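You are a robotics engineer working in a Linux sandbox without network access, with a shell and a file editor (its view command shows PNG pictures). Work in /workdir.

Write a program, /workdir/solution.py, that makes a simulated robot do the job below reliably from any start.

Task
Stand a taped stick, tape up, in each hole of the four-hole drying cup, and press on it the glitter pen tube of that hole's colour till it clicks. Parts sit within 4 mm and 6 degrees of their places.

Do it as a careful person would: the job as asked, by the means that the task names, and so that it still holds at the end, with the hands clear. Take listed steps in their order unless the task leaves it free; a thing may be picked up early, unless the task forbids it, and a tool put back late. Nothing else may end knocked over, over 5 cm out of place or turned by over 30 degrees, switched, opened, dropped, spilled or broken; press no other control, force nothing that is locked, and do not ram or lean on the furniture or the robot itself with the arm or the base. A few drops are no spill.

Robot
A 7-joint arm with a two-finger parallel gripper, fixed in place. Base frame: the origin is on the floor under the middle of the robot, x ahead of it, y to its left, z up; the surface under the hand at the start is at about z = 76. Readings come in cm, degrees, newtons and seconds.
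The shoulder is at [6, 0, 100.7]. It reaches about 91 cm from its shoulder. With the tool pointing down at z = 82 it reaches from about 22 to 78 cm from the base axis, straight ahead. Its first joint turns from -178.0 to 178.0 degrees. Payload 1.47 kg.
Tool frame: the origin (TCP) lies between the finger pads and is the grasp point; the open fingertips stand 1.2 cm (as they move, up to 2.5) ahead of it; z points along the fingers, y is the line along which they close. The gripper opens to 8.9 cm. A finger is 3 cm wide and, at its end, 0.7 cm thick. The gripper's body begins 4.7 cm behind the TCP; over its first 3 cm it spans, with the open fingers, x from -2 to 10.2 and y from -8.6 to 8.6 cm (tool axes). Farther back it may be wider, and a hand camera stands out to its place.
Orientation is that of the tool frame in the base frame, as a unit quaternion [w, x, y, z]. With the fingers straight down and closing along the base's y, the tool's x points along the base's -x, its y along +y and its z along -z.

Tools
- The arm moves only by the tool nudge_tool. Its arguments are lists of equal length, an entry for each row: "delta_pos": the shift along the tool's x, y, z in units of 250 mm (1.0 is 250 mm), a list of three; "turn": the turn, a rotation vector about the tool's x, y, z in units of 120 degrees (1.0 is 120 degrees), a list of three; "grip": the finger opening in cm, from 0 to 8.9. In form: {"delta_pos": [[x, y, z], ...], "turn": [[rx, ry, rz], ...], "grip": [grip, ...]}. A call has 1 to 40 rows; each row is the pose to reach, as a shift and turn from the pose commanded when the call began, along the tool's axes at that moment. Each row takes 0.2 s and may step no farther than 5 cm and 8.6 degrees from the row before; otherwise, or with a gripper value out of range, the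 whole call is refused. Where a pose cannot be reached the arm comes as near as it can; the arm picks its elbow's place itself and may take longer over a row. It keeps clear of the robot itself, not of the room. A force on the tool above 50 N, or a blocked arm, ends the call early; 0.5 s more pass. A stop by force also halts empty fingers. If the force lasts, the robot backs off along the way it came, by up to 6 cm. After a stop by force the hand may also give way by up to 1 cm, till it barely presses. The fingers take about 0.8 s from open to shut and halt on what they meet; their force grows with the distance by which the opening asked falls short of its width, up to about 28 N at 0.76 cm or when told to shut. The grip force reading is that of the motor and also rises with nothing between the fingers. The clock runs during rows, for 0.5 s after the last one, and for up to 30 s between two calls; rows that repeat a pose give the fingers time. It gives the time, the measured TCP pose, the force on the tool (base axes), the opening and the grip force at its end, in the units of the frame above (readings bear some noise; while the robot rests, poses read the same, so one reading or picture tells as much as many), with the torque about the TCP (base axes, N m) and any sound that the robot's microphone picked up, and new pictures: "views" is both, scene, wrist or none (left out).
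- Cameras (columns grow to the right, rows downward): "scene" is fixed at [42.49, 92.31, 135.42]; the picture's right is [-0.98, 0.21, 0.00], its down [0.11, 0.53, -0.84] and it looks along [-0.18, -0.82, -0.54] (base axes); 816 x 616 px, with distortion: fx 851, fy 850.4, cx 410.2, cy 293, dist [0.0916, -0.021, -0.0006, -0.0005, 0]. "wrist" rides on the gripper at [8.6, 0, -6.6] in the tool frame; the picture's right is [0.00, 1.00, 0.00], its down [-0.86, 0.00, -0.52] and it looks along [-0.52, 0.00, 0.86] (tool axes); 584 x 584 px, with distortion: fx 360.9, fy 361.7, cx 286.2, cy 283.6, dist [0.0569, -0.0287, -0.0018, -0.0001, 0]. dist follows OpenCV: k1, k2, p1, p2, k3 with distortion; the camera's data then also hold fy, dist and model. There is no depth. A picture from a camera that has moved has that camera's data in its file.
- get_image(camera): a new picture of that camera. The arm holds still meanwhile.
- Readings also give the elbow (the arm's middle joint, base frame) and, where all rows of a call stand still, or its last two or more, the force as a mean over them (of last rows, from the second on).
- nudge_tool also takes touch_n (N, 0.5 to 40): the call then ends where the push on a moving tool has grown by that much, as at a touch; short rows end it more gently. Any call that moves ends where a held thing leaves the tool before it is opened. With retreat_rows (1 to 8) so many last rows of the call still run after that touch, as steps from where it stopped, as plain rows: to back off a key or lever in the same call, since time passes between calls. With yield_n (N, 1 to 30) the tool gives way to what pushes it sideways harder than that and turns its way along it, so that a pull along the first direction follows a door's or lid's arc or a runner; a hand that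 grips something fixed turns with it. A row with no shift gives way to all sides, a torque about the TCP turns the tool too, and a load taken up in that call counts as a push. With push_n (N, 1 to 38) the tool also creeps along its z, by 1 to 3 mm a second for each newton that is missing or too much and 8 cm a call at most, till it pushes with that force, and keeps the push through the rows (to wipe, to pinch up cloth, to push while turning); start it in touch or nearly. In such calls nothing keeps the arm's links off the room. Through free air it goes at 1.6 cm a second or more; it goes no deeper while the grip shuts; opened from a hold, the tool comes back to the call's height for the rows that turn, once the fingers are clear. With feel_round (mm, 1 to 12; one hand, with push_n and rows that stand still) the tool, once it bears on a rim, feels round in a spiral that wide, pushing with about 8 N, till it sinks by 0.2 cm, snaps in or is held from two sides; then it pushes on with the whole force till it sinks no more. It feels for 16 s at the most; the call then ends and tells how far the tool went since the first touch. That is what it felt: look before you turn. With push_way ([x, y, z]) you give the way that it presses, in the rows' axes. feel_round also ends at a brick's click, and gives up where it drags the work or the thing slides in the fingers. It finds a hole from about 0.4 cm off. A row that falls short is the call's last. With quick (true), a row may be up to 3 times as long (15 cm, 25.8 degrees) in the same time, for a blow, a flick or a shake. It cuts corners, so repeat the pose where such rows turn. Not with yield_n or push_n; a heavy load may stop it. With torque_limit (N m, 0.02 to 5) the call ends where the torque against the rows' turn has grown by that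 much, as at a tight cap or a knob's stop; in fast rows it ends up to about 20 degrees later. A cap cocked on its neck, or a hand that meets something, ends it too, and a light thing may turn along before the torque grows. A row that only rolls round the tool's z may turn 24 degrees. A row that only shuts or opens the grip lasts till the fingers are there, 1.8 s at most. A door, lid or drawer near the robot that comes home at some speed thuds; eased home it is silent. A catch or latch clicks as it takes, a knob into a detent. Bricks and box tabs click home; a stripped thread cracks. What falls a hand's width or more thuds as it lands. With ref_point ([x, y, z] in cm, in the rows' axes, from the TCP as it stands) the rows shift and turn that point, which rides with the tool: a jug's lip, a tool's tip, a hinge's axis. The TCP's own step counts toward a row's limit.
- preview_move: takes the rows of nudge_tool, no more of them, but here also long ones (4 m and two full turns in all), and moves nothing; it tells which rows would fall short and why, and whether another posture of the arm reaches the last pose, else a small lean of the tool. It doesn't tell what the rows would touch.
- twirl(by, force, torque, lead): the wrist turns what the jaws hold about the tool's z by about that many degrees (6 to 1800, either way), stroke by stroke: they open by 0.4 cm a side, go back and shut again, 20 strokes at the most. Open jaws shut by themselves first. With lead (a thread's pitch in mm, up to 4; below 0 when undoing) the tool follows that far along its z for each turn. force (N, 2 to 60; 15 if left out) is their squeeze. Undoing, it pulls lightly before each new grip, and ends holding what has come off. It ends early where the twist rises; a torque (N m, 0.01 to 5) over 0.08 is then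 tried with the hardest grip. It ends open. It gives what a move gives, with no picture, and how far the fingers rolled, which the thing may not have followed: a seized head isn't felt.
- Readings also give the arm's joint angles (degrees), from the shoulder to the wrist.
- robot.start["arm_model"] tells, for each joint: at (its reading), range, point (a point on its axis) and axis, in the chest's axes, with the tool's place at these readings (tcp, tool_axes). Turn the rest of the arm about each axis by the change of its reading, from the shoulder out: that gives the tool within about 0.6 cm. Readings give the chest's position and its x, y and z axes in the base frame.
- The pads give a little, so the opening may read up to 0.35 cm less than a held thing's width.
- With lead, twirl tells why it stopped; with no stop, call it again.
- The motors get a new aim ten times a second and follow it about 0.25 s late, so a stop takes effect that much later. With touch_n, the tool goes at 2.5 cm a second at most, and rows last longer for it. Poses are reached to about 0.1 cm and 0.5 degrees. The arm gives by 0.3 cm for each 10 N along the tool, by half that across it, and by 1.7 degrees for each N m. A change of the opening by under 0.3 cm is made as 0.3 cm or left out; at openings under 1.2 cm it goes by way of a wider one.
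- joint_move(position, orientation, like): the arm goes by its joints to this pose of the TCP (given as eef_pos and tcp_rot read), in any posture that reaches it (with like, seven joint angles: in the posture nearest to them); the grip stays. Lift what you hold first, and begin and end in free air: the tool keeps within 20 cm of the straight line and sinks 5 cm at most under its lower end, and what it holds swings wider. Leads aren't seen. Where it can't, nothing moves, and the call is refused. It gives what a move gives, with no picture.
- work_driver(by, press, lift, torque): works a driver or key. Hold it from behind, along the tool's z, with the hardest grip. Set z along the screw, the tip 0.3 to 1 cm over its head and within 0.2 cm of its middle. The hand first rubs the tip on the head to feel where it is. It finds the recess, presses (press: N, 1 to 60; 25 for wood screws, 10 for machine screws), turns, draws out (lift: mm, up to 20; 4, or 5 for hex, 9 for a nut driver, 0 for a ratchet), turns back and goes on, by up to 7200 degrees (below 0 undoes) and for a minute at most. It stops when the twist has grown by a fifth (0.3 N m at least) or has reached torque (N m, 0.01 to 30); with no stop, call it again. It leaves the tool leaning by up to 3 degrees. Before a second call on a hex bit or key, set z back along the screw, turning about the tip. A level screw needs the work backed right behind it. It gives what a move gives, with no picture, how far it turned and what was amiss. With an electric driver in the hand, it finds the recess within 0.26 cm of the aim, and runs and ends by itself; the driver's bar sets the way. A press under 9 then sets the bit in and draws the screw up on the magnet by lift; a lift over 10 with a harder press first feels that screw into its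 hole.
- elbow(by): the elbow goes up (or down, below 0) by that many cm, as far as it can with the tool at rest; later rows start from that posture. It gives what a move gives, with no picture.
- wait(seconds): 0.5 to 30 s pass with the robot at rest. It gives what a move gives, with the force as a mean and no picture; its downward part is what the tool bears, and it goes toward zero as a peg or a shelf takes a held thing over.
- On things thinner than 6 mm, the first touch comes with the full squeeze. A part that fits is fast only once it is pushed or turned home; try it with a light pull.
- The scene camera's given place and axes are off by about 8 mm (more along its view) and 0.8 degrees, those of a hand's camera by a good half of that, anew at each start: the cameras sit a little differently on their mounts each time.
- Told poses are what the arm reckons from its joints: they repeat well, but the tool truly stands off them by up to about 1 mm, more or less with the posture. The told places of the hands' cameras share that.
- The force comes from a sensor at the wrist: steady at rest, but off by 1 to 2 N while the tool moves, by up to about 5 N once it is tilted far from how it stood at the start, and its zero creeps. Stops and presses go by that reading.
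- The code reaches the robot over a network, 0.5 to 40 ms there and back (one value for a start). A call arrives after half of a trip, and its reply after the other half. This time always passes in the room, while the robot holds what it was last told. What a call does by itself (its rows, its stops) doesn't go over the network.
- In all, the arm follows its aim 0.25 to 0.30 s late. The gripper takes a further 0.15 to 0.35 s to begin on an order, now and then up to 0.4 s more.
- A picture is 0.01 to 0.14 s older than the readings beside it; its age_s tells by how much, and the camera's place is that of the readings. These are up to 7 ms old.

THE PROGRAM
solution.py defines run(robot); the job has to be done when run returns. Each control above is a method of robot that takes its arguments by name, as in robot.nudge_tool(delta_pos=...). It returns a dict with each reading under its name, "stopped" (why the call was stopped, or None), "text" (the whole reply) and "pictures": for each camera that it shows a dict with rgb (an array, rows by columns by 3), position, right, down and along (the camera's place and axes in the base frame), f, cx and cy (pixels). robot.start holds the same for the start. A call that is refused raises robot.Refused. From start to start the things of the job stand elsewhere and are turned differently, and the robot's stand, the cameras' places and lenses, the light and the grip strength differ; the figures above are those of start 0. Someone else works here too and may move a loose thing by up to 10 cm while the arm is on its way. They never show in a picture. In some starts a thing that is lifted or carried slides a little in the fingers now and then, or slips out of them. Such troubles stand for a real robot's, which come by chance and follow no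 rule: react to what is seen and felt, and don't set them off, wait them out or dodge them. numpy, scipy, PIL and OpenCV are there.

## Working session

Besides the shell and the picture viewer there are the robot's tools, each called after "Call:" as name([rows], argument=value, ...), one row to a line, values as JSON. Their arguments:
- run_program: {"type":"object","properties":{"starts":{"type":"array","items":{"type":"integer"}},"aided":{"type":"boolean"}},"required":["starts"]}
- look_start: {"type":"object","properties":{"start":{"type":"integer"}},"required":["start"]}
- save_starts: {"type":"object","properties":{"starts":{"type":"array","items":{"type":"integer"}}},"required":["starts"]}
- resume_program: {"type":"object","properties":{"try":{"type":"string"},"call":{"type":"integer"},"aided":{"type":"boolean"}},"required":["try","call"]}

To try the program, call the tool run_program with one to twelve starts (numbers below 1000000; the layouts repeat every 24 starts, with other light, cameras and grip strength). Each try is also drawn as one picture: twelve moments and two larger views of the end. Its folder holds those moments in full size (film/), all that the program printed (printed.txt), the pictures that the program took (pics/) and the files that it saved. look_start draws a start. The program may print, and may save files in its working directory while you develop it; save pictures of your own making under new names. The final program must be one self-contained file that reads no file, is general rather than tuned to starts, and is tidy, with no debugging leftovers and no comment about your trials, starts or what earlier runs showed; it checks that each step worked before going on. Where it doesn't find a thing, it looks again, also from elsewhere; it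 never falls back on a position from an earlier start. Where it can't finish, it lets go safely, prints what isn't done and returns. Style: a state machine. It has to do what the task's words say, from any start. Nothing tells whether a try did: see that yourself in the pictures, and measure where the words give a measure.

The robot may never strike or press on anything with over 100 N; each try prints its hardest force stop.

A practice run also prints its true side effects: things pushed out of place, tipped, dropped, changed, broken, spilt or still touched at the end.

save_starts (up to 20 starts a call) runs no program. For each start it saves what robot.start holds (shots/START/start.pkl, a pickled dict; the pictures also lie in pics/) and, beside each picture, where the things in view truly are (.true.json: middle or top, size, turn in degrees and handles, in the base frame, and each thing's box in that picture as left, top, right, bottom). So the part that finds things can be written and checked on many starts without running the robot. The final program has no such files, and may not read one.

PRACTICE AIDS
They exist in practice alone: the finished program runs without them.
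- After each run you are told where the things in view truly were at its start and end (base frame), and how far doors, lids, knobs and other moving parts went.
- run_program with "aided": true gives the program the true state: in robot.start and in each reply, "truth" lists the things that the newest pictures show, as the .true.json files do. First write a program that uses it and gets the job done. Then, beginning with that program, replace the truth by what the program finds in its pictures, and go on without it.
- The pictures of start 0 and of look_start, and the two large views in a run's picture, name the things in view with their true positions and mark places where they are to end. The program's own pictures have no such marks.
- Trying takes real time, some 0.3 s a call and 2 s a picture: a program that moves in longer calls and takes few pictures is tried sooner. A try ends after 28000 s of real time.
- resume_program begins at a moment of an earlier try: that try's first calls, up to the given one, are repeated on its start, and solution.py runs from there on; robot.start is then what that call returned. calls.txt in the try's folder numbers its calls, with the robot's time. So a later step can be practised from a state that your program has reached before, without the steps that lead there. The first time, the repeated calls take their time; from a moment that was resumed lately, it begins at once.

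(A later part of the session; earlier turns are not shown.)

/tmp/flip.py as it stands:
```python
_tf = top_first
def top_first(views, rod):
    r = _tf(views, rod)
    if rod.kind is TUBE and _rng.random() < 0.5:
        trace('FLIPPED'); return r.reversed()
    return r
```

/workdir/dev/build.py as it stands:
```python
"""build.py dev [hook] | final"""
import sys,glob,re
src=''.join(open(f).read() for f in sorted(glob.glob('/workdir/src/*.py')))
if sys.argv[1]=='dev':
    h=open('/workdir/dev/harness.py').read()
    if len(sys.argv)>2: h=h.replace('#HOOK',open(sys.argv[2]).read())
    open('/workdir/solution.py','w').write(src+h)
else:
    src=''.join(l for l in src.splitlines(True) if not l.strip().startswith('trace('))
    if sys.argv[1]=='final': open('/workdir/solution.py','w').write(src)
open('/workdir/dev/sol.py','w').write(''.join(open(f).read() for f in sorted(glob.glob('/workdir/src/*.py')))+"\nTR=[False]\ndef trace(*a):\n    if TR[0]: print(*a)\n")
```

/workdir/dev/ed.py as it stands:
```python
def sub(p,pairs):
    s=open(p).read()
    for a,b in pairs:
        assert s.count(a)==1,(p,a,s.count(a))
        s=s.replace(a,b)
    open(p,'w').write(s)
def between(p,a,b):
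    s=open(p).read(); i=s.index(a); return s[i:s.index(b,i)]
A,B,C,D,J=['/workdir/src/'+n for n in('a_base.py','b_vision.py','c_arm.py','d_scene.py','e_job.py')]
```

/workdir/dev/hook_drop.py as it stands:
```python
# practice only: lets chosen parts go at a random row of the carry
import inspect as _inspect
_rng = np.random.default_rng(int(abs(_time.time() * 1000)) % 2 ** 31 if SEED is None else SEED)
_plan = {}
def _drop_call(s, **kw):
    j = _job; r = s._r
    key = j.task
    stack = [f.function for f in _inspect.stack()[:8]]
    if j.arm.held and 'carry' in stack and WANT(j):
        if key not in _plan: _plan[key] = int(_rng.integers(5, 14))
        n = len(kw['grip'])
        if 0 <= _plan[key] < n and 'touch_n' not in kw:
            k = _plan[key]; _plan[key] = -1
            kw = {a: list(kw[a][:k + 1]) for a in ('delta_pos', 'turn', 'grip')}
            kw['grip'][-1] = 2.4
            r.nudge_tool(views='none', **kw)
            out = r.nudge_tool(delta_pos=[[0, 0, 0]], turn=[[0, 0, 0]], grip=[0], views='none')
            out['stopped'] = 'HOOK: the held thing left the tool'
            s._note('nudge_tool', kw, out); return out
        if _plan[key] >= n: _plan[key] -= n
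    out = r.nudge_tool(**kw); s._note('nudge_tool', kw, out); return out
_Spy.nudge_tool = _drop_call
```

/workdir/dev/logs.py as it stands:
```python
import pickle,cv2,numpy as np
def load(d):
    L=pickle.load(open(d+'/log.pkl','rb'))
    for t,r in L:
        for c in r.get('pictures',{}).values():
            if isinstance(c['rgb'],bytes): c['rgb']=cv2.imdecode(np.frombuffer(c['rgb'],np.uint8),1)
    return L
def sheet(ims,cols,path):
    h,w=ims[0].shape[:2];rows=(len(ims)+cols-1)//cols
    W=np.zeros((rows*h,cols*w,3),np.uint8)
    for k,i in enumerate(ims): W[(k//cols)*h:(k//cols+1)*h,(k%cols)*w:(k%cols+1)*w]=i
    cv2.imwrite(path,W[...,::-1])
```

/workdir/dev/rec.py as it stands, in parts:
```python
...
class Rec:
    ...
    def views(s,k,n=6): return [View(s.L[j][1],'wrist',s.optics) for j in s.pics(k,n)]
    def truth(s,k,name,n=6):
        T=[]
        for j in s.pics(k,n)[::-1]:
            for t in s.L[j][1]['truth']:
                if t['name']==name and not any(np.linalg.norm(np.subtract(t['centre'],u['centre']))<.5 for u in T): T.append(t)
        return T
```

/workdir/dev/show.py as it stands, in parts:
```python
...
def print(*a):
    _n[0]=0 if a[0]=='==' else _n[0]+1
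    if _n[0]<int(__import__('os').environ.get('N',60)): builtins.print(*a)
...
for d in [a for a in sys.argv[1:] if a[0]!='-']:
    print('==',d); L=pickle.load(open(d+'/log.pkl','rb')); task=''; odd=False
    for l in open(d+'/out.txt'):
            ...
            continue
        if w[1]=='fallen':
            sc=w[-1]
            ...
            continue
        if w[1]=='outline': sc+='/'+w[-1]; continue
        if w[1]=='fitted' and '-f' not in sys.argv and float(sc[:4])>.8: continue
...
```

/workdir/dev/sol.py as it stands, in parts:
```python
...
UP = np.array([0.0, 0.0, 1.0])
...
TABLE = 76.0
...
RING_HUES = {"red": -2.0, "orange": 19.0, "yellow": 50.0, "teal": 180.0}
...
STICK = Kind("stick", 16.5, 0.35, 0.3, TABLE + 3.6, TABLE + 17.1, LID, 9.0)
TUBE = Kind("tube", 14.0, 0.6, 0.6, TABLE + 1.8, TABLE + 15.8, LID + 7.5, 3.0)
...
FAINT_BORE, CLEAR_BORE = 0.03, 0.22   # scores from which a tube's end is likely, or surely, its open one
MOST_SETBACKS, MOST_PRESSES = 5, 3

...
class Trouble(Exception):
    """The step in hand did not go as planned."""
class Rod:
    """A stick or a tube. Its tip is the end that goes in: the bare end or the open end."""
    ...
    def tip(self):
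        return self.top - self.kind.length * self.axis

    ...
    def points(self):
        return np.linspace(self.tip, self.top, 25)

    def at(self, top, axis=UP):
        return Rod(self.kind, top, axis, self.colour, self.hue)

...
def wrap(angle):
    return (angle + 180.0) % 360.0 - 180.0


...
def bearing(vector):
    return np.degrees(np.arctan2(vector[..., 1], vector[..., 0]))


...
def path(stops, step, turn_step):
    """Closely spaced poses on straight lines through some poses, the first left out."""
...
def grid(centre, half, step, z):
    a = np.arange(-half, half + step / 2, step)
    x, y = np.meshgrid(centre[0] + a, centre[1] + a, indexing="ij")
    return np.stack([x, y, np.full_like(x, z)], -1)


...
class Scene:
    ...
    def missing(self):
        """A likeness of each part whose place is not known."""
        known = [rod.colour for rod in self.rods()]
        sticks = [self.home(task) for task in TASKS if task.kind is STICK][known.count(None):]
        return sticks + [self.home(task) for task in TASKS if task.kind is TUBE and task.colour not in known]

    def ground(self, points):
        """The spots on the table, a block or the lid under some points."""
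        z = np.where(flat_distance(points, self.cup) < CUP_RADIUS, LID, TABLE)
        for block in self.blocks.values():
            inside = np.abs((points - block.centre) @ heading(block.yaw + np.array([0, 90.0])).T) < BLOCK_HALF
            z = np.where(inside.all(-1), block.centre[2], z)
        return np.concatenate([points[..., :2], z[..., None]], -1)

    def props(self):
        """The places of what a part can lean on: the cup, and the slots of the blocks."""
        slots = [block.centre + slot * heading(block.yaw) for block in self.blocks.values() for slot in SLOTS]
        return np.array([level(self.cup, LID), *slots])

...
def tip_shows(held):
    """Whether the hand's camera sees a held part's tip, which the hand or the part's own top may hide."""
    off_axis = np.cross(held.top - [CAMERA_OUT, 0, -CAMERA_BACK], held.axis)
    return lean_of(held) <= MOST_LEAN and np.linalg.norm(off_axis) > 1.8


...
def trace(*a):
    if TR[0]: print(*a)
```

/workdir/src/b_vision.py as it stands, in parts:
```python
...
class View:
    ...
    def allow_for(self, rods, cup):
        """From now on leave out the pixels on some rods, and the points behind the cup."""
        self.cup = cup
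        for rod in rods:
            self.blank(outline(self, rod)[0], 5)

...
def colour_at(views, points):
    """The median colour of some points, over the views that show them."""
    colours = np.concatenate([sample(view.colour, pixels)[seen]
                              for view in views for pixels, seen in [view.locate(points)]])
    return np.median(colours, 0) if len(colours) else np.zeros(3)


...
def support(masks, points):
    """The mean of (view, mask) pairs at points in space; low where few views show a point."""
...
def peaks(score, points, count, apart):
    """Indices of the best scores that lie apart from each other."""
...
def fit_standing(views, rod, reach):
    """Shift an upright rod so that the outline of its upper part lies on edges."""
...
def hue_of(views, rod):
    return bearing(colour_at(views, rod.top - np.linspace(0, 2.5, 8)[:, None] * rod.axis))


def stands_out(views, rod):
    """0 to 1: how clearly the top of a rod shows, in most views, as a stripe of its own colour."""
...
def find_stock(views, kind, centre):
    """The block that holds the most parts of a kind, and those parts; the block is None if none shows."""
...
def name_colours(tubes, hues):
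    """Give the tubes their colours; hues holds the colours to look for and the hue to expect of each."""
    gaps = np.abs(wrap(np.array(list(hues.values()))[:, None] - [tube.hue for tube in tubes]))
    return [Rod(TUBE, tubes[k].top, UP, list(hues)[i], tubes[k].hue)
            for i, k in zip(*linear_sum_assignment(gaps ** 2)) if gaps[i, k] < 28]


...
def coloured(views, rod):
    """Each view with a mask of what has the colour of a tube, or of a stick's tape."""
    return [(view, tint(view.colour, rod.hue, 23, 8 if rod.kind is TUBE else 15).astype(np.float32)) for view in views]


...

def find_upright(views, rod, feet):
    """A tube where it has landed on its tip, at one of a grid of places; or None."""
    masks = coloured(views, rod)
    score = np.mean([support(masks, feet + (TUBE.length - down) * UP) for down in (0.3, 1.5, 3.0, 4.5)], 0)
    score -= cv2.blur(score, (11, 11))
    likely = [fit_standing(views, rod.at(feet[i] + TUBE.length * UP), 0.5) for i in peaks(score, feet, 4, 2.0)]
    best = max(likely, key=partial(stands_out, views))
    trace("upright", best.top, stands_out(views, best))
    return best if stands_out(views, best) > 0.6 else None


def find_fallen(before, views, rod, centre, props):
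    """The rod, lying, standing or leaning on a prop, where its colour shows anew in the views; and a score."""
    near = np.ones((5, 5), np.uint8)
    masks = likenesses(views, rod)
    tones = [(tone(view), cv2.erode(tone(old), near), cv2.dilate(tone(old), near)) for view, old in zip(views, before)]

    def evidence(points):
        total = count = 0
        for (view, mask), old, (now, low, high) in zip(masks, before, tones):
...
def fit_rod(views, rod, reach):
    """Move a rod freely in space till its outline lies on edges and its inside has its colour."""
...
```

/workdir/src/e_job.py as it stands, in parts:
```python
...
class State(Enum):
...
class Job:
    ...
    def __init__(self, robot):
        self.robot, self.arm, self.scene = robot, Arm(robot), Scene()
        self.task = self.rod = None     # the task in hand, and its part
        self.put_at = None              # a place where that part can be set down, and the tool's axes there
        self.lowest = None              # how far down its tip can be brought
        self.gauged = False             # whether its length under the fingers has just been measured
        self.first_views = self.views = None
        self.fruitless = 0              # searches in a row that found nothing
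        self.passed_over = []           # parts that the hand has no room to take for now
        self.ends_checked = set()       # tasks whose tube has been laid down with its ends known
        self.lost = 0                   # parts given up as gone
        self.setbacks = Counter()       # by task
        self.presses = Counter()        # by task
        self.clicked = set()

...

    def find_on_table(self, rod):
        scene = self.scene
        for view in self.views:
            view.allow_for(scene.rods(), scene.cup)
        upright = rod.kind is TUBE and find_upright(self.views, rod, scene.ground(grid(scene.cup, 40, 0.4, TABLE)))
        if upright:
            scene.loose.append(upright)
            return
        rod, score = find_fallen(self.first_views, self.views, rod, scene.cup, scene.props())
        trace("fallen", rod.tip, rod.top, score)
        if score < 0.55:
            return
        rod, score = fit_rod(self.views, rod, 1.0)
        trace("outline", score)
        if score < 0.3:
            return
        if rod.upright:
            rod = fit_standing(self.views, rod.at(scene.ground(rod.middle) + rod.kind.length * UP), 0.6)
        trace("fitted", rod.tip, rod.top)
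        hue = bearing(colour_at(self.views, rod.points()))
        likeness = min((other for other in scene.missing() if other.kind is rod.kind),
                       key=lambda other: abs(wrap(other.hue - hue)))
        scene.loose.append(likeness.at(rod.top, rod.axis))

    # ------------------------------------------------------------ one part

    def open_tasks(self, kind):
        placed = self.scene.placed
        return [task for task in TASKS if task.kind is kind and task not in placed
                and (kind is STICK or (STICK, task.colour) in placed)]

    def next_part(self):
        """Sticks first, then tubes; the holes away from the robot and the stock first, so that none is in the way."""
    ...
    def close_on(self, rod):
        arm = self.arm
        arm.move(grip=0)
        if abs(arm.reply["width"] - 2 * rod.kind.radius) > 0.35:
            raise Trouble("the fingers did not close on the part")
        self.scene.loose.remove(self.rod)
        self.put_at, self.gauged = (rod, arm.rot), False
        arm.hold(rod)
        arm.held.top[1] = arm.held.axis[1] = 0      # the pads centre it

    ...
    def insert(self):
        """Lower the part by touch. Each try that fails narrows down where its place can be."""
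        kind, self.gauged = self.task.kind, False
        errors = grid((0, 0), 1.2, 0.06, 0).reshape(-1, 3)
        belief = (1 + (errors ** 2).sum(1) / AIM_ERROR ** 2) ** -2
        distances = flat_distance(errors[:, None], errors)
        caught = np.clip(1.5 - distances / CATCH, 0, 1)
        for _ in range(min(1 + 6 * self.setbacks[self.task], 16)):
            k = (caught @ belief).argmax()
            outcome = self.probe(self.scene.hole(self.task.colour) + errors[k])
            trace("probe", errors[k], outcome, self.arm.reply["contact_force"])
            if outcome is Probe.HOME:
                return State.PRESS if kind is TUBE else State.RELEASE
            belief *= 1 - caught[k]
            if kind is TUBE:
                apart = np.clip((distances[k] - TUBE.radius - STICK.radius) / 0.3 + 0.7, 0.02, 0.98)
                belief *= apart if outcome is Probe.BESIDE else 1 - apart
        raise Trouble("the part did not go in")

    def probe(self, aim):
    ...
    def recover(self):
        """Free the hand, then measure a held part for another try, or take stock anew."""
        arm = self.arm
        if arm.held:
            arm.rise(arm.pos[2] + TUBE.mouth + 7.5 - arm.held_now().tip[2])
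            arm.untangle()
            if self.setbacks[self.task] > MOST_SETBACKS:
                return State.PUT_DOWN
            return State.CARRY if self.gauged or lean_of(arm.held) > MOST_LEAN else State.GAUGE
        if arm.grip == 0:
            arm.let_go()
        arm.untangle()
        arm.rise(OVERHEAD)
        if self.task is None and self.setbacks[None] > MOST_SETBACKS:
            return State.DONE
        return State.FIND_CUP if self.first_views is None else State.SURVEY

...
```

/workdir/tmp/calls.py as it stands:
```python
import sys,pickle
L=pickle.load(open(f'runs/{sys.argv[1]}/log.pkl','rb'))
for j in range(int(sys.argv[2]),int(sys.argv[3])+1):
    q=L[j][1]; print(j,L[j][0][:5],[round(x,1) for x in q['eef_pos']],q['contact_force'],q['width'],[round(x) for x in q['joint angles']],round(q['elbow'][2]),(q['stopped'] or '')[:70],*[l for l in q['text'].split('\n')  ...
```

```bash
cd /workdir && cat > tmp/tup2.py <<'E'
import sys,pickle; sys.path.insert(0,'dev')
from rec import *
res=[]
for d in sys.argv[1:]:
    try: r=Rec(d)
    except Exception: continue
    if len(r.surveys)<2: continue
    sc=Scene(); sc.cup=r.cup; B=r.views(r.surveys[0]); stock=[]
    for kind in (STICK,TUBE):
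        b,rods=find_stock(B,kind,r.cup); sc.blocks[kind]=b; stock+=rods
    hues={x.colour:x.hue for x in name_colours([x for x in stock if x.kind is TUBE],RING_HUES)}
    for k in r.surveys[1:5]:
        V=r.views(k); known=[]; up=[]
        for kind,name in((STICK,'taped stick'),(TUBE,'glitter pen tube')):
            for t in r.truth(k,name):
                c=np.array(t['centre']); home=t['tilt']<4 and (abs(c[2]-(86.4 if kind is STICK else 98.7))<.8 or any(np.linalg.norm(x.middle-c)<.7 for x in stock))
                if home: known.append(Rod(kind,c+kind.length/2*UP))
                elif t['tilt']<4 and kind is TUBE: up.append(c)
        for v in V: v.allow_for(known,sc.cup)
        feet=sc.ground(grid(sc.cup,40,.4,TABLE))
        for col,h in hues.items():
            rod=Rod(TUBE,[0,0,0],hue=h); masks=coloured(V,rod)
            score = np.mean([support(masks, feet + (TUBE.length - down) * UP) for down in (0.3, 1.5, 3.0, 4.5)], 0)
            score -= cv2.blur(score, (11, 11))
            for i in peaks(score,feet,4,2.):
                f=fit_standing(V,rod.at(feet[i]+14*UP),.5); true=any(np.linalg.norm(f.middle-c)<1.2 for c in up)
                P=f.points()
                res.append((d[5:],k,col,true,f.top.round(),stands_out(V,f),score[i],support(masks,P[-9:-1]).mean(),support(masks,P[2:]).mean(),support(masks,f.top+np.array([[1.2],[2.]])*UP).mean(),wrap(hue_of(V,f)-h)))
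pickle.dump(res,open('tmp/up.pkl','wb'))
E
python tmp/tup2.py runs/02[2-7]_* runs/030_*; python - <<'E'
import pickle,numpy as np
R=pickle.load(open('/workdir/tmp/up.pkl','rb'))
f=lambda r:'%s %d %s %s  so %.2f peak %.2f top %.2f all %.2f above %.2f dh %.0f'%(r[0],r[1],r[2],r[4],*r[5:])
for r in R:
    if r[3] and abs(r[-1])<12: print('T',f(r))
for r in sorted([r for r in R if not r[3]],key=lambda r:-r[5]*r[7])[:12]: print('F',f(r))
E
```

```text
T 023_start79 293 orange [51. 28. 90.]  so 0.79 peak 0.67 top 1.00 all 0.90 above 0.31 dh -2
T 023_start79 435 teal [39. 32. 90.]  so 0.72 peak 0.77 top 0.98 all 0.81 above 0.18 dh 6
T 023_start81 370 orange [48. 39. 90.]  so 0.87 peak 0.76 top 1.00 all 0.99 above 0.63 dh 1
T 023_start81 389 orange [48. 39. 90.]  so 0.86 peak 0.73 top 1.00 all 0.99 above 0.52 dh 1
T 023_start81 411 orange [48. 39. 90.]  so 0.83 peak 0.72 top 1.00 all 0.98 above 0.43 dh 1
T 024_start87 340 teal [62. 21. 92.]  so 0.82 peak 0.84 top 0.77 all 0.55 above 0.00 dh -2
T 024_start87 359 teal [62. 21. 92.]  so 0.72 peak 0.75 top 0.88 all 0.39 above 0.36 dh -2
T 025_start85 265 orange [62. 28. 90.]  so 0.85 peak 0.57 top 1.00 all 0.98 above 0.38 dh -1
T 030_start44 239 yellow [53. 37. 92.]  so 0.74 peak 0.41 top 0.96 all 0.81 above 0.48 dh -7
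T 030_start44 258 yellow [53. 37. 92.]  so 0.77 peak 0.49 top 1.00 all 1.00 above 0.42 dh -4
T 030_start51 204 red [68. 22. 90.]  so 0.81 peak 0.76 top 1.00 all 0.98 above 0.42 dh -0
F 027_start109 205 orange [62. 26. 92.]  so 0.75 peak 0.47 top 0.97 all 0.99 above 0.30 dh 19
F 022_start72 374 orange [ 41.  38. 101.]  so 0.71 peak 0.70 top 1.00 all 0.48 above 0.27 dh 3
F 030_start52 206 yellow [61. 23. 92.]  so 0.53 peak 0.48 top 0.99 all 1.00 above 0.37 dh -12
F 024_start83 87 yellow [34. 50. 94.]  so 0.53 peak 0.40 top 0.96 all 0.96 above 0.34 dh -4
F 030_start52 206 orange [61. 23. 92.]  so 0.52 peak 0.48 top 0.97 all 0.97 above 0.26 dh 16
F 022_start72 374 red [ 41.  38. 101.]  so 0.65 peak 0.58 top 0.76 all 0.40 above 0.06 dh 20
F 030_start57 207 yellow [36. 41. 90.]  so 0.52 peak 0.45 top 0.93 all 0.69 above 0.67 dh -7
F 030_start55 238 orange [54. 24. 90.]  so 0.51 peak 0.35 top 0.93 all 0.67 above 0.45 dh 6
F 023_start81 411 yellow [40. 44. 90.]  so 0.57 peak 0.36 top 0.79 all 0.59 above 0.33 dh -4
F 030_start44 258 orange [32. 38. 90.]  so 0.48 peak 0.38 top 0.93 all 0.97 above 1.00 dh 16
F 024_start86 291 orange [68. 17. 90.]  so 0.48 peak 0.42 top 0.93 all 0.67 above 0.36 dh 14
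F 025_start83 87 orange [34. 50. 94.]  so 0.51 peak 0.42 top 0.86 all 0.82 above 0.47 dh 21
```

```bash
cd /workdir && python - <<'E'
import sys; sys.path.insert(0,'dev')
from ed import *
sub(B,[(between(B,'def find_upright(views, rod, feet):','def find_fallen('),'''def find_upright(views, rod, feet):
    """The rod, stood on its tip at the likeliest of a grid of places; and a score."""
    masks, tops = coloured(views, rod), feet + rod.kind.length * UP
    colour = np.mean([support(masks, tops - down * UP) for down in (0.3, 1.5, 3.0, 4.5)], 0)
    rods = [fit_standing(views, rod.at(tops[i]), 0.5) for i in peaks(colour - cv2.blur(colour, (11, 11)), tops, 4, 2.0)]
    scores = [stands_out(views, rod) * support(masks, rod.points()[-9:-1]).mean() for rod in rods]
    return rods[np.argmax(scores)], max(scores)


''')])
sub(J,[(between(J,'    def find_on_table(self, rod):','    # ------------------------------------------------------------ one part'),
'''    def find_on_table(self, rod):
        """A part that has fallen; a tube may also have landed on its tip."""
        scene, views = self.scene, self.views
        for view in views:
            view.allow_for(scene.rods(), scene.cup)
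        upright, upright_score = find_upright(views, rod, scene.ground(grid(scene.cup, 40, 0.4, TABLE)))
        rod, score = find_fallen(self.first_views, views, rod, scene.cup, scene.props())
        trace("upright", upright.top, upright_score)
        trace("fallen", rod.tip, rod.top, score)
        rod, outline_score = fit_rod(views, rod, 1.0)
        trace("outline", outline_score)
        if rod.kind is TUBE and upright_score > max(0.6, score - 0.1):
            rod = upright
        elif score < 0.55 or outline_score < 0.3:
            return
        elif rod.upright:
            rod = fit_standing(views, rod.at(scene.ground(rod.middle) + rod.kind.length * UP), 0.6)
        trace("fitted", rod.tip, rod.top)
        hue = bearing(colour_at(views, rod.points()))
        likeness = min((other for other in scene.missing() if other.kind is rod.kind),
                       key=lambda other: abs(wrap(other.hue - hue)))
        scene.loose.append(likeness.at(rod.top, rod.axis))

'''),
('''        self.put_at, self.gauged = (rod, arm.rot), False
''','''        self.put_at, self.gauged, self.misses = (rod, arm.rot), False, 0
'''),
('''        raise Trouble("the part did not go in")
''','''        self.misses += 1
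        raise Trouble("the part did not go in")
'''),
('''        self.first_views = self.views = None
''','''        self.misses = 0                 # how often it has failed to go in since it was taken
        self.first_views = self.views = None
'''),
('''            if self.setbacks[self.task] > MOST_SETBACKS:
                return State.PUT_DOWN
''','''            if self.setbacks[self.task] > MOST_SETBACKS or self.misses >= 2 and not tip_shows(arm.held):
                return State.PUT_DOWN
'''),
])
sub(A,[("MOST_SETBACKS, MOST_PRESSES = 5, 3","MOST_SETBACKS, MOST_PRESSES = 7, 3")])
E
sed -i "s/if w\[1\]=='fallen':/if w[1]=='upright': up=w[-1]; continue\n        if w[1]=='fallen':/; s/sc+='\/'+w\[-1\]; continue/sc+='\/'+w[-1]+' up'+up; continue/; s/task=''; odd=False/task=''; odd=False; up=''/" dev/show.py
{ echo "SEED = None"; echo "def WANT(j): return len(j.scene.placed) in (4, 6)"; cat dev/hook_drop.py /tmp/flip.py; } | sed 's/< 0.5:/< 0.3:/' > /tmp/h.py; python dev/build.py dev /tmp/h.py; awk 'length>120{print FILENAME": "FNR": "length}' src/*.py
```

```text
src/d_scene.py: 192: 124
```

Call:
run_program(starts=[44,54,58,59,60,16], aided=true)

```text
start 44: the program ran to its end; ended at 525 s after 336 calls; force stops 0; side effects: none; picture: runs/031_start44/film.png
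truly, at the start (base frame, cm): four-hole drying cup middle [47.1, 50.1, 81.6], turned -78.0 degrees; taped stick middle [30.4, 68.6, 84.8], turned -71.0 degrees; taped stick middle [31.8, 64.7, 84.8], turned -71.0 degrees; taped stick middle [33.2, 60.7, 84.8], turned -71.0 degrees; taped stick middle [34.6, 56.7, 84.8], turned -71.0 degrees; glitter pen tube middle [57.9, 32.6, 84.8], turned -38.0 degrees; glitter pen tube middle [51.3, 37.8, 84.8], turned -38.0 degrees; glitter pen tube middle [61.2, 30.0, 84.8], turned -38.0 degrees; glitter pen tube middle [54.6, 35.2, 84.8], turned -38.0 degrees
truly, at the end (base frame, cm): four-hole drying cup middle [47.1, 50.1, 81.6], turned -78.0 degrees; taped stick middle [45.4, 47.6, 86.4], turned -90.0 degrees; taped stick middle [44.6, 51.6, 86.4], turned -100.0 degrees; taped stick middle [49.5, 48.4, 86.4], turned -88.0 degrees; taped stick middle [48.6, 52.5, 86.4], turned -84.0 degrees; glitter pen tube middle [48.6, 52.5, 98.7], turned 153.0 degrees; glitter pen tube middle [49.5, 48.4, 98.7], turned 60.0 degrees; glitter pen tube middle [45.5, 47.6, 98.7], turned -32.0 degrees; glitter pen tube middle [44.6, 51.6, 98.7], turned -141.0 degrees; stick block middle [32.6, 62.7, 77.8], turned -71.0 degrees; peg block middle [56.2, 33.9, 78.3], turned -39.0 degrees
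truly, parts that move: scale tare button slides from 0 (shut) to 2 (open) mm: -0 at the start, -0 to -0 on the way, -0 at the end
CARRY: the part slipped out of the fingers
CARRY: the part slipped out of the fingers
All four sticks stand in the cup with their tubes on.

start 54: the program ran to its end; ended at 1006 s after 622 calls; force stops 0; side effects: dry tube teal on the floor; picture: runs/031_start54/film.png
truly, at the start (base frame, cm): four-hole drying cup middle [53.1, 35.7, 81.6], turned 161.0 degrees; taped stick middle [38.9, 55.9, 84.8], turned -63.0 degrees; taped stick middle [40.8, 52.2, 84.8], turned -63.0 degrees; taped stick middle [42.8, 48.4, 84.8], turned -63.0 degrees; taped stick middle [44.7, 44.7, 84.8], turned -63.0 degrees; glitter pen tube middle [74.2, 25.2, 84.8], turned -32.0 degrees; glitter pen tube middle [67.1, 29.7, 84.8], turned -32.0 degrees; glitter pen tube middle [77.8, 23.0, 84.8], turned -32.0 degrees; glitter pen tube middle [70.7, 27.5, 84.8], turned -32.0 degrees
truly, at the end (base frame, cm): four-hole drying cup middle [53.2, 35.7, 81.6], turned 161.0 degrees; taped stick middle [50.5, 34.5, 86.4], turned -84.0 degrees; taped stick middle [51.9, 38.4, 86.4], turned -111.0 degrees; taped stick middle [54.4, 33.2, 86.4], turned -86.0 degrees; taped stick middle [55.8, 36.9, 86.5], turned -73.0 degrees; glitter pen tube middle [27.4, -7.2, 0.6], turned 166.0 degrees; glitter pen tube middle [54.4, 33.2, 98.7], turned -7.0 degrees; glitter pen tube middle [51.9, 38.4, 98.7], turned 18.0 degrees; glitter pen tube middle [55.7, 36.7, 98.7], turned 135.0 degrees; stick block middle [41.8, 50.2, 77.8], turned -62.0 degrees
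truly, parts that move: scale tare button slides from 0 (shut) to 2 (open) mm: -0 at the start, -0 to -0 on the way, -0 at the end; bottle tip cap turns from 0 (shut) to 100 (open) degrees: 72 at the start, 72 to 72 on the way, 72 at the end
CARRY: the part slipped out of the fingers
CARRY: the part slipped out of the fingers
PICK: the part is not where it was
The part has shifted in the fingers.
RELEASE: the part does not stand in its place
VERIFY: the tube of the teal hole is no longer in its place
VERIFY: the tube of the teal hole is no longer in its place
VERIFY: the tube of the teal hole is no longer in its place
VERIFY: the tube of the teal hole is no longer in its place
VERIFY: the tube of the teal hole is no longer in its place
VERIFY: the tube of the teal hole is no longer in its place
VERIFY: the tube of the teal hole is no longer in its place
VERIFY: the tube of the teal hole is no longer in its place
Not done: tube of the orange hole, tube of the teal hole

start 58: the program ran to its end; ended at 600 s after 383 calls; force stops 0; side effects: none; picture: runs/031_start58/film.png
truly, at the start (base frame, cm): four-hole drying cup middle [37.6, 37.8, 81.6], turned -81.0 degrees; taped stick middle [35.6, 57.7, 84.8], turned -48.0 degrees; taped stick middle [38.4, 54.6, 84.8], turned -48.0 degrees; taped stick middle [41.2, 51.5, 84.8], turned -48.0 degrees; taped stick middle [44.1, 48.4, 84.8], turned -48.0 degrees; glitter pen tube middle [56.3, 24.2, 84.8], turned -62.0 degrees; glitter pen tube middle [52.4, 31.6, 84.8], turned -62.0 degrees; glitter pen tube middle [58.3, 20.5, 84.8], turned -62.0 degrees; glitter pen tube middle [54.3, 27.9, 84.8], turned -62.0 degrees; stick block middle [39.8, 53.1, 77.8], turned -48.0 degrees;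 peg block middle [55.3, 26.1, 78.3], turned -62.0 degrees; wooden coaster middle [59.4, 53.1, 76.4], turned -50.0 degrees; tile coaster middle [67.9, 44.6, 76.4], turned -41.0 degrees
truly, at the end (base frame, cm): four-hole drying cup middle [37.6, 37.8, 81.6], turned -81.0 degrees; taped stick middle [35.8, 35.4, 86.4], turned -59.0 degrees; taped stick middle [35.2, 39.4, 86.4], turned -84.0 degrees; taped stick middle [39.8, 36.1, 86.4], turned -72.0 degrees; taped stick middle [39.2, 40.2, 86.4], turned -65.0 degrees; glitter pen tube middle [39.2, 40.2, 98.7], turned 179.0 degrees; glitter pen tube middle [39.8, 36.1, 98.7], turned -27.0 degrees; glitter pen tube middle [35.9, 35.5, 98.7], turned -40.0 degrees; glitter pen tube middle [35.2, 39.4, 98.7], turned -83.0 degrees; stick block middle [39.9, 53.0, 77.8], turned -48.0 degrees
truly, parts that move: scale tare button slides from 0 (shut) to 2 (open) mm: -0 at the start, -0 to -0 on the way, -0 at the end
CARRY: the part slipped out of the fingers
The part has shifted in the fingers.
CARRY: the part slipped out of the fingers
All four sticks stand in the cup with their tubes on.

start 59: the program ran to its end; ended at 1234 s after 731 calls; force stops 0; side effects: dry tube red on the floor; picture: runs/031_start59/film.png
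truly, at the start (base frame, cm): four-hole drying cup middle [46.2, 39.6, 81.6], turned 124.0 degrees; taped stick middle [30.3, 53.7, 84.8], turned -11.0 degrees; taped stick middle [34.4, 53.0, 84.8], turned -11.0 degrees; taped stick middle [38.6, 52.2, 84.8], turned -11.0 degrees; taped stick middle [42.7, 51.4, 84.8], turned -11.0 degrees; glitter pen tube middle [59.9, 25.7, 84.8], turned -55.0 degrees; glitter pen tube middle [55.1, 32.6, 84.8], turned -55.0 degrees; glitter pen tube middle [62.3, 22.3, 84.8], turned -55.0 degrees; glitter pen tube middle [57.5, 29.1, 84.8], turned -55.0 degrees; stick block middle [36.5, 52.6, 77.8], turned -11.0 degrees; peg block middle [58.7, 27.4, 78.3], turned -55.0 degrees
truly, at the end (base frame, cm): four-hole drying cup middle [45.9, 39.5, 81.6], turned 121.0 degrees; taped stick middle [43.0, 40.2, 86.4], turned -59.0 degrees; taped stick middle [45.2, 36.7, 86.4], turned -67.0 degrees; taped stick middle [46.5, 42.4, 86.4], turned -97.0 degrees; taped stick middle [48.7, 38.9, 86.4], turned -71.0 degrees; glitter pen tube middle [46.5, 42.4, 98.7], turned 83.0 degrees; glitter pen tube middle [42.9, 40.2, 98.7], turned 79.0 degrees; glitter pen tube middle [31.6, 4.2, 0.6], turned 5.0 degrees; glitter pen tube middle [48.7, 38.9, 98.7], turned -68.0 degrees; stick block middle [36.5, 52.6, 77.8], turned -11.0 degrees
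truly, parts that move: scale tare button slides from 0 (shut) to 2 (open) mm: -0 at the start, -0 to -0 on the way, -0 at the end
CARRY: the part slipped out of the fingers
The part has shifted in the fingers.
RELEASE: the part does not stand in its place
CARRY: the part slipped out of the fingers
INSERT: the part did not go in
INSERT: the part did not go in
VERIFY: the tube of the red hole is no longer in its place
VERIFY: the tube of the red hole is no longer in its place
VERIFY: the tube of the red hole is no longer in its place
VERIFY: the tube of the red hole is no longer in its place
VERIFY: the tube of the red hole is no longer in its place
VERIFY: the tube of the red hole is no longer in its place
VERIFY: the tube of the red hole is no longer in its place
VERIFY: the tube of the red hole is no longer in its place
Not done: tube of the red hole, tube of the teal hole

start 60: the program ran to its end; ended at 743 s after 441 calls; force stops 0; side effects: none; picture: runs/031_start60/film.png
truly, at the start (base frame, cm): four-hole drying cup middle [44.2, 45.5, 81.6], turned 144.0 degrees; taped stick middle [19.7, 59.5, 84.8], turned -33.0 degrees; taped stick middle [23.3, 57.3, 84.8], turned -33.0 degrees; taped stick middle [26.8, 55.0, 84.8], turned -33.0 degrees; taped stick middle [30.3, 52.7, 84.8], turned -33.0 degrees; glitter pen tube middle [45.9, 27.1, 84.8], turned -41.0 degrees; glitter pen tube middle [39.6, 32.6, 84.8], turned -41.0 degrees; glitter pen tube middle [49.1, 24.3, 84.8], turned -41.0 degrees; glitter pen tube middle [42.8, 29.8, 84.8], turned -41.0 degrees; stick block middle [25.0, 56.1, 77.8], turned -33.0 degrees; peg block middle [44.3, 28.5, 78.3], turned -41.0 degrees
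truly, at the end (base frame, cm): four-hole drying cup middle [44.1, 45.5, 81.6], turned 145.0 degrees; taped stick middle [44.6, 42.6, 86.4], turned -61.0 degrees; taped stick middle [43.6, 48.4, 86.4], turned -84.0 degrees; taped stick middle [47.0, 46.0, 86.4], turned -15.0 degrees; taped stick middle [41.3, 45.0, 86.4], turned -96.0 degrees; glitter pen tube middle [44.6, 42.7, 98.7], turned 3.0 degrees; glitter pen tube middle [41.3, 45.0, 98.7], turned 12.0 degrees; glitter pen tube middle [43.6, 48.4, 98.7], turned -118.0 degrees; glitter pen tube middle [47.0, 46.0, 98.7], turned 76.0 degrees; stick block middle [24.9, 56.1, 77.8], turned -33.0 degrees; peg block middle [44.3, 28.5, 78.3], turned -41.0 degrees
truly, parts that move: scale tare button slides from 0 (shut) to 2 (open) mm: -0 at the start, -0 to -0 on the way, -0 at the end
The part has shifted in the fingers.
GAUGE: the part slipped out of the fingers
CARRY: the part slipped out of the fingers
CARRY: the part slipped out of the fingers
All four sticks stand in the cup with their tubes on.

start 16: the program ran to its end; ended at 1030 s after 622 calls; force stops 0; side effects: none; picture: runs/031_start16/film.png
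truly, at the start (base frame, cm): four-hole drying cup middle [55.9, 39.7, 81.6], turned -7.0 degrees; taped stick middle [32.7, 50.9, 84.8], turned -40.0 degrees; taped stick middle [35.9, 48.2, 84.8], turned -40.0 degrees; taped stick middle [39.1, 45.5, 84.8], turned -40.0 degrees; taped stick middle [42.3, 42.7, 84.8], turned -40.0 degrees; glitter pen tube middle [72.3, 24.3, 84.8], turned -26.0 degrees; glitter pen tube middle [64.7, 28.0, 84.8], turned -26.0 degrees; glitter pen tube middle [76.0, 22.4, 84.8], turned -26.0 degrees; glitter pen tube middle [68.5, 26.2, 84.8], turned -26.0 degrees
truly, at the end (base frame, cm): four-hole drying cup middle [56.0, 39.7, 81.6], turned -7.0 degrees; taped stick middle [53.6, 37.9, 86.4], turned -65.0 degrees; taped stick middle [54.1, 42.0, 86.4], turned -79.0 degrees; taped stick middle [57.7, 37.4, 86.4], turned -73.0 degrees; taped stick middle [58.2, 41.4, 86.4], turned -81.0 degrees; glitter pen tube middle [54.1, 42.0, 98.7], turned 55.0 degrees; glitter pen tube middle [58.2, 41.4, 98.7], turned -29.0 degrees; glitter pen tube middle [57.6, 37.4, 98.7], turned 155.0 degrees; glitter pen tube middle [57.4, 35.8, 94.2], turned 64.0 degrees; stick block middle [37.6, 46.8, 77.8], turned -40.0 degrees
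truly, parts that move: scale tare button slides from 0 (shut) to 2 (open) mm: -0 at the start, -0 to -0 on the way, -0 at the end; bottle tip cap turns from 0 (shut) to 100 (open) degrees: 72 at the start, 72 to 72 on the way, 72 at the end
CARRY: the part slipped out of the fingers
CARRY: the part slipped out of the fingers
PICK: the part is not where it was
PICK: the part is not where it was
PICK: the part is not where it was
PICK: the part is not where it was
PICK: the part is not where it was
PICK: the part is not where it was
PICK: the part is not where it was
PICK: the part is not where it was
Not done: tube of the yellow hole
```

```bash
cd /workdir && N=45 python dev/show.py runs/031_start54 runs/031_start59 runs/031_start16 runs/031_start60 | grep -v "probe \[\|untangle" | cut -c1-140 | awk '/VERIFY|no longer/{c++; if(c>2) next} /^==/{c=0} {print}'
```

```text
== runs/031_start54
155 ! the part slipped out of the fingers ('tube', 'yellow')
176 fitted [68.8 26.7 84.8] 0.65/0.47 up0.68 | err [0.09 0.11 0.  ] az 0 tilt 0.0 true yaw 1.0 tilt 0
261 ! the part slipped out of the fingers ('tube', 'teal')
282 fitted [66.2 28.7 84.8] 0.52/0.33 up0.75 | err [-0.01 -0.02  0.  ] az 0 tilt 0.0 true yaw -4.0 tilt 0
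301 fitted [63.  27.5 83. ] 0.61/0.39 up0.43 | err [-3.24 -1.23 -1.8 ] az 0 tilt 0.0 true yaw -4.0 tilt 0
301 fitted [66.2 28.7 84.8] 0.59/0.33 up0.74 | err [-0.04 -0.02  0.  ] az 0 tilt 0.0 true yaw -4.0 tilt 0
308 ! the part is not where it was ('tube', 'teal')
328 fitted [62.9 27.6 83. ] 0.70/0.38 up0.45 | err [-3.29 -1.15 -1.8 ] az 0 tilt 0.0 true yaw -4.0 tilt 0
328 fitted [66.2 28.7 84.8] 0.56/0.33 up0.71 | err [-0.05  0.    0.  ] az 0 tilt 0.0 true yaw -4.0 tilt 0
372 EVENT None ['heard: thud, thud, thud, thud'] [54.47, 33.35, 102.83]
373 EVENT None ['heard: thud'] [54.4, 33.31, 109.34]
381 ! the part does not stand in its place ('tube', 'teal')
400 nothing 0.12
438 STATE VERIFY None
444 ! the tube of the teal hole is no longer i None
463 nothing 0.00
488 nothing 0.19
514 nothing 0.15
539 nothing 0.15
564 nothing 0.25
589 nothing 0.00
614 nothing 0.00
620 END clock 1006.00 cpu 75.62
Not done: tube of the orange hole, tube of the teal hole
   tubes at end z: [0.6, 98.7, 98.7, 98.7]
== runs/031_start59
161 ! the part slipped out of the fingers ('tube', 'red')
242 EVENT None ['heard: thud, thud'] [46.63, 42.53, 109.38]
252 ! the part does not stand in its place ('tube', 'red')
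309 nothing 0.00
355 ! the part slipped out of the fingers ('tube', 'orange')
376 nothing 0.00
376 PICK_FALLEN ('tube', 'orange')
392 FLIPPED
392 examined [49.1 34.1 76.7] 0.69 | err [-0.14 -0.2   0.07] az -111 tilt 89.9 true yaw -22.0 tilt 90
392 side grasp 90 1.70 1.60
398 touched True 0.23
401 in hand 0.64 0.12
434 ! the part did not go in ('tube', 'orange')
487 ! the part did not go in ('tube', 'orange')
490 STATE PUT_DOWN ('tube', 'orange')
498 PICK_FALLEN ('tube', 'orange')
512 examined [36.  39.8 76.7] 0.68 | err [-0.06 -0.12  0.08] az 80 tilt 90.1 true yaw -10.0 tilt 90
512 side grasp 90 2.00 1.60
   tubes at end z: [0.6, 98.7, 98.7, 98.7]
== runs/031_start16
154 ! the part slipped out of the fingers ('tube', 'orange')
175 PICK_FALLEN ('tube', 'orange')
191 FLIPPED
191 examined [66.3 29.3 78.4] 0.67 | err [-0.09 -0.12  0.  ] az -100 tilt 90.3 true yaw -10.0 tilt 90
191 fetch 0 90 9.50 1
199 touched True -0.01
202 in hand -0.19 -0.08
202 STATE PUT_DOWN ('tube', 'orange')
209 PICK_FALLEN ('tube', 'orange')
226 examined [58.3 24.9 76.6] 0.68 | err [-0.05  0.08  0.03] az 100 tilt 90.0 true yaw 10.0 tilt 90
226 side grasp 90 1.70 7.50
231 touched True 0.15
234 in hand 0.07 0.01
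250 pressed True 14.40
306 ! the part slipped out of the fingers ('tube', 'red')
367 ! the part is not where it was ('tube', 'yellow')
387 fitted [57.2 35.8 94.2] 0.68/0.64 up0.32 | err [-0.15 -0.05  0.  ] az 0 tilt 0.0 true yaw 64.0 tilt 0
394 ! the part is not where it was ('tube', 'yellow')
414 fitted [57.3 35.8 94.2] 0.53/0.30 up0.74 | err [-0.11 -0.03  0.  ] az 0 tilt 0.0 true yaw 64.0 tilt 0
421 ! the part is not where it was ('tube', 'yellow')
441 fitted [57.3 35.8 94.2] 0.55/0.33 up0.74 | err [-0.11 -0.01  0.  ] az 0 tilt 0.0 true yaw 64.0 tilt 0
448 ! the part is not where it was ('tube', 'yellow')
487 fitted [57.2 35.8 94.2] 0.68/0.64 up0.33 | err [-0.2  -0.04  0.  ] az 0 tilt 0.0 true yaw 64.0 tilt 0
494 ! the part is not where it was ('tube', 'yellow')
533 fitted [57.2 35.8 94.2] 0.66/0.68 up0.32 | err [-0.19 -0.04  0.  ] az 0 tilt 0.0 true yaw 64.0 tilt 0
540 ! the part is not where it was ('tube', 'yellow')
560 fitted [57.2 35.8 94.2] 0.68/0.63 up0.28 | err [-0.22 -0.04  0.  ] az 0 tilt 0.0 true yaw 64.0 tilt 0
567 ! the part is not where it was ('tube', 'yellow')
587 fitted [57.2 35.7 94.2] 0.61/0.63 up0.29 | err [-0.19 -0.07  0.  ] az 0 tilt 0.0 true yaw 64.0 tilt 0
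594 ! the part is not where it was ('tube', 'yellow')
614 fitted [57.3 35.8 94.2] 0.55/0.33 up0.75 | err [-0.12 -0.02  0.  ] az 0 tilt 0.0 true yaw 64.0 tilt 0
614 STATE VERIFY None
620 END clock 1030.00 cpu 76.08
Not done: tube of the yellow hole
   tubes at end z: [94.2, 98.7, 98.7, 98.7]
== runs/031_start60
49 EVENT stopped in row 5: the held thing left the tool; the commanded pose is now the measured one ['heard: thud'] [36.71, 48.01, 102.39]
49 ! the part slipped out of the fingers ('stick', 'yellow')
154 PICK_FALLEN ('stick', 'orange')
170 examined [42.3 56.1 76.5] 0.80 | err [-0.02  0.    0.06] az 55 tilt 89.9 true yaw -35.0 tilt 90
170 side grasp 90 2.30 6.00
174 touched True -0.08
209 ! the part slipped out of the fingers ('tube', 'red')
230 PICK_FALLEN ('tube', 'red')
244 examined [42.2 39.4 76.7] 0.52 | err [-0.03 -0.01  0.08] az 135 tilt 90.0 true yaw 45.0 tilt 90
244 fetch 0 90 0.25 -1
250 touched True 0.02
253 in hand -0.94 -0.12
253 STATE PUT_DOWN ('tube', 'red')
259 PICK_FALLEN ('tube', 'red')
274 examined [56.6 37.9 76.7] 0.65 | err [-0.05 -0.06  0.06] az 100 tilt 90.0 true yaw 10.0 tilt 90
274 side grasp 90 1.70 1.60
280 touched True 0.23
283 in hand 0.68 -0.03
300 pressed True 17.60
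353 ! the part slipped out of the fingers ('tube', 'orange')
434 STATE VERIFY None
439 END clock 742.60 cpu 36.35
All four sticks stand in the cup with their tubes on.
   tubes at end z: [98.7, 98.7, 98.7, 98.7, 98.7, 107.1, 107.1]
```

```bash
cd /workdir && awk '$1>=328 && $1<=381' runs/031_start54/out.txt | cut -c1-130 | grep -v "slots\|delivery\|room\| cup \|upright\|fallen\|outline" | tail -32; python - <<'E'
import sys; sys.path.insert(0,'dev')
from rec import *
R=Rec('runs/031_start54')
for k in range(329,376):
    r=R.L[k][1]
    if 'wrist' in r['pictures']: print(k,r['eef_pos'],[(t['centre'],t['tilt']) for t in r['truth'] if t['name'][0]=='g' and t['centre'][2]!=98.7])
E
python tmp/calls.py 031_start54 364 373 | cut -c1-130
```

```text
328 standing [ 54.08  33.35 105.7 ] 0.45 34.30 19.21
328 fitted [62.91 27.55 76.  ] [62.91 27.55 90.  ]
328 standing [ 50.28  34.22 105.7 ] 0.00 -11.51 168.68
328 standing [ 54.08  33.35 105.7 ] 0.00 34.30 168.68
328 fitted [66.15 28.7  77.8 ] [66.15 28.7  91.8 ]
328 STATE NEXT_PART ('tube', 'teal')
328 STATE PICK ('tube', 'teal')
332 standing [66.1  28.64 91.8 ] 0.75 172.71 168.68
335 standing [66.2  28.69 91.8 ] 0.44 -179.63 168.68
339 STATE CARRY ('tube', 'teal')
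344 tip [-1.06  0.09] 0.43
344 tip [-0.02  0.  ] 0.43
344 STATE GAUGE ('tube', 'teal')
347 gauged -0.00 [0.3, -0.4, 1.0]
348 STATE CARRY ('tube', 'teal')
353 tip [-1.02  0.06] 0.43
353 tip [-0.02 -0.03] 0.43
357 tip [-0.06  0.  ] 0.42
357 tip [-0.02  0.03] 0.42
360 STATE INSERT ('tube', 'teal')
364 inserted True 1.03 [0.4, -1.1, 0.4]
364 probe [0. 0. 0.] Probe.HOME [0.4, -1.1, 0.4]
364 STATE PRESS ('tube', 'teal')
370 pressed True 14.90
371 STATE RELEASE ('tube', 'teal')
372 EVENT None ['heard: thud, thud, thud, thud'] [54.47, 33.35, 102.83]
373 EVENT None ['heard: thud'] [54.4, 33.31, 109.34]
376 standing [ 54.3   33.24 105.7 ] 0.00 19.31 168.68
381 standing [ 54.33  33.24 105.7 ] 0.00 18.90 168.68
381 TROUBLE the part does not stand in its place
381 STATE RECOVER ('tube', 'teal')
381 STATE SURVEY ('tube', 'teal')
332 [59.89, 25.73, 100.86] [([66.2, 28.7, 84.8], 0), ([67.1, 29.7, 84.8], 0)]
335 [65.21, 28.18, 96.86] [([66.2, 28.7, 84.8], 0), ([67.1, 29.7, 84.8], 0)]
342 [63.92, 30.41, 111.25] [([63.9, 30.3, 107.3], 2), ([64.8, 31.3, 107.3], 1)]
344 [60.79, 31.9, 111.21] [([60.7, 31.8, 107.2], 2), ([61.6, 32.8, 107.3], 1)]
351 [63.87, 30.43, 111.18] [([63.8, 30.3, 107.2], 2), ([64.7, 31.3, 107.2], 1)]
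353 [60.71, 31.94, 111.16] [([60.6, 31.8, 107.2], 3), ([61.5, 32.9, 107.2], 1)]
355 [63.89, 30.54, 111.22] [([63.5, 30.1, 107.3], 9), ([64.4, 31.1, 107.1], 7)]
357 [60.74, 32.12, 111.25] [([60.4, 31.6, 107.3], 9), ([61.3, 32.7, 107.2], 7)]
360 [54.4, 33.3, 111.19] [([54.0, 32.8, 107.3], 9), ([54.9, 33.9, 107.1], 8)]
364 nudge [54.5, 33.3, 103.8] [0.4, -1.1, 0.4] 1.21 [-9, 10, 45, 102, -3, 52, -14] 129 stopped in row 5: the force on the tool cha
365 nudge [54.5, 33.3, 103.5] [0.3, -0.8, 2.1] 1.21 [-8, 10, 45, 102, -4, 52, -13] 129 
366 nudge [54.5, 33.3, 103.4] [-0.2, -1.2, 4.8] 1.21 [-8, 10, 45, 103, -4, 52, -13] 129 
367 nudge [54.5, 33.3, 103.2] [-0.8, -2.0, 7.4] 1.21 [-8, 11, 45, 103, -4, 51, -13] 129 
368 nudge [54.5, 33.3, 103.0] [-0.8, -2.3, 9.2] 1.21 [-8, 11, 45, 103, -4, 51, -13] 129 
369 nudge [54.5, 33.4, 102.8] [-0.7, -2.6, 11.1] 1.21 [-8, 11, 45, 104, -4, 50, -13] 129 
370 nudge [54.5, 33.3, 102.8] [-0.9, -2.9, 14.9] 1.21 [-9, 10, 45, 104, -3, 50, -13] 129  heard: snap
371 nudge [54.4, 33.2, 102.8] [0.5, -1.3, 0.9] 1.21 [-8, 11, 44, 103, -4, 51, -13] 129 
372 nudge [54.5, 33.4, 102.8] [0.6, -0.8, 0.6] 2.39 [-8, 11, 44, 103, -4, 51, -13] 129  heard: thud, thud, thud, thud
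373 nudge [54.4, 33.3, 109.3] [0.6, -0.7, 0.4] 2.39 [-8, 10, 44, 93, -3, 62, -13] 129  heard: thud
```

```bash
cd /workdir && awk '$1>=182 && $1<=243' runs/031_start59/out.txt | cut -c1-130 | grep -v "slots\|delivery\|room\| cup \|upright\|fallen\|outline" | tail -24; python - <<'E'
import sys; sys.path.insert(0,'dev')
from rec import *
R=Rec('runs/031_start59')
for k in range(200,245):
    r=R.L[k][1]
    if 'wrist' in r['pictures']: print(k,r['eef_pos'],[(t['centre'],t['tilt']) for t in r['truth'] if t['name'][0]=='g' and t['centre'][2]!=98.7 and t['centre'][2]>86])
E
python tmp/calls.py 031_start59 232 243 | cut -c1-130
```

```text
195 STATE CARRY ('tube', 'red')
200 tip [-2.1 -0.3] 0.67
200 tip [-0.02  0.03] 0.72
200 STATE GAUGE ('tube', 'red')
203 gauged -0.06 [-0.1, 0.1, 0.4]
204 STATE CARRY ('tube', 'red')
209 tip [-2.22 -0.12] 0.65
209 tip [-0.02  0.  ] 0.66
213 tip [0.02 0.12] 0.33
213 tip [-0.06  0.06] 0.32
216 STATE INSERT ('tube', 'red')
220 inserted True 1.80 [0.3, 0.8, 1.4]
221 probe [0. 0. 0.] Probe.RIM [0.5, 0.5, 0.2]
224 inserted True 1.70 [0.6, 0.3, 0.1]
225 probe [-0.24  0.    0.  ] Probe.RIM [0.6, 0.2, 0.0]
228 inserted True 1.58 [0.0, 0.5, 0.0]
229 probe [0.24 0.   0.  ] Probe.RIM [0.0, 0.3, 0.2]
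232 inserted True 1.44 [0.7, -0.1, -0.7]
232 probe [ 0.  -0.3  0. ] Probe.HOME [0.7, -0.1, -0.7]
232 STATE PRESS ('tube', 'red')
239 pressed True 14.20
240 STATE RELEASE ('tube', 'red')
242 EVENT None ['heard: thud, thud'] [46.63, 42.53, 109.38]
243 untangle [-88.3 -28.1 111.3  79.   38.8  84.3 -66.1] [-73.3 -76.1  31.6 104.4  77.3 125.3 -51.6]
200 [52.21, 33.65, 111.68] [([52.1, 35.8, 106.0], 1), ([52.2, 33.3, 106.0], 0)]
207 [54.68, 31.12, 111.67] [([54.6, 33.3, 106.0], 1), ([54.7, 30.8, 106.0], 0)]
209 [52.17, 33.6, 111.65] [([52.1, 35.8, 106.0], 1), ([52.2, 33.3, 105.9], 0)]
211 [54.79, 31.38, 111.67] [([54.7, 32.5, 105.7], 11), ([54.8, 29.9, 106.1], 11)]
213 [52.33, 33.84, 111.69] [([52.3, 34.9, 105.7], 11), ([52.4, 32.4, 106.1], 11)]
216 [46.65, 42.65, 111.68] [([46.6, 43.7, 105.6], 12), ([46.7, 41.2, 106.1], 12)]
232 nudge [46.6, 42.3, 106.0] [0.7, -0.1, -0.7] 1.16 [-85, -27, 111, 86, 38, 78, -68] 126 stopped in row 4: the force on the tool 
233 nudge [46.6, 42.4, 105.9] [0.9, -0.2, 2.8] 1.16 [-86, -28, 111, 86, 39, 78, -68] 126 
234 nudge [46.7, 42.4, 105.8] [0.7, -0.1, 5.1] 1.16 [-86, -28, 111, 86, 39, 78, -68] 126 
235 nudge [46.7, 42.4, 105.6] [0.1, -0.3, 7.3] 1.16 [-85, -27, 111, 87, 39, 77, -68] 126 
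236 nudge [46.8, 42.4, 105.4] [0.0, -0.1, 9.4] 1.16 [-85, -27, 111, 87, 39, 77, -68] 126 
237 nudge [46.8, 42.4, 105.1] [0.2, -0.2, 10.2] 1.16 [-85, -28, 111, 88, 40, 76, -69] 126 
238 nudge [46.8, 42.4, 104.7] [0.0, -0.5, 10.5] 1.16 [-85, -28, 111, 88, 40, 76, -69] 126 
239 nudge [46.8, 42.4, 104.6] [0.5, -0.3, 14.2] 1.16 [-85, -27, 111, 89, 40, 75, -69] 126  heard: snap
240 nudge [46.6, 42.4, 104.8] [0.5, -0.7, -0.4] 1.16 [-85, -28, 111, 88, 39, 77, -68] 126 
241 nudge [46.6, 42.4, 104.9] [0.1, 0.4, 0.4] 2.4 [-85, -28, 111, 87, 39, 77, -68] 126 
242 nudge [46.6, 42.5, 109.4] [0.3, 0.4, 0.2] 2.4 [-88, -28, 111, 79, 39, 84, -66] 126  heard: thud, thud
243 nudge [35.2, 30.7, 120.4] [0.1, 0.3, -0.3] 2.4 [-73, -76, 32, 104, 77, 125, -52] 112 
```

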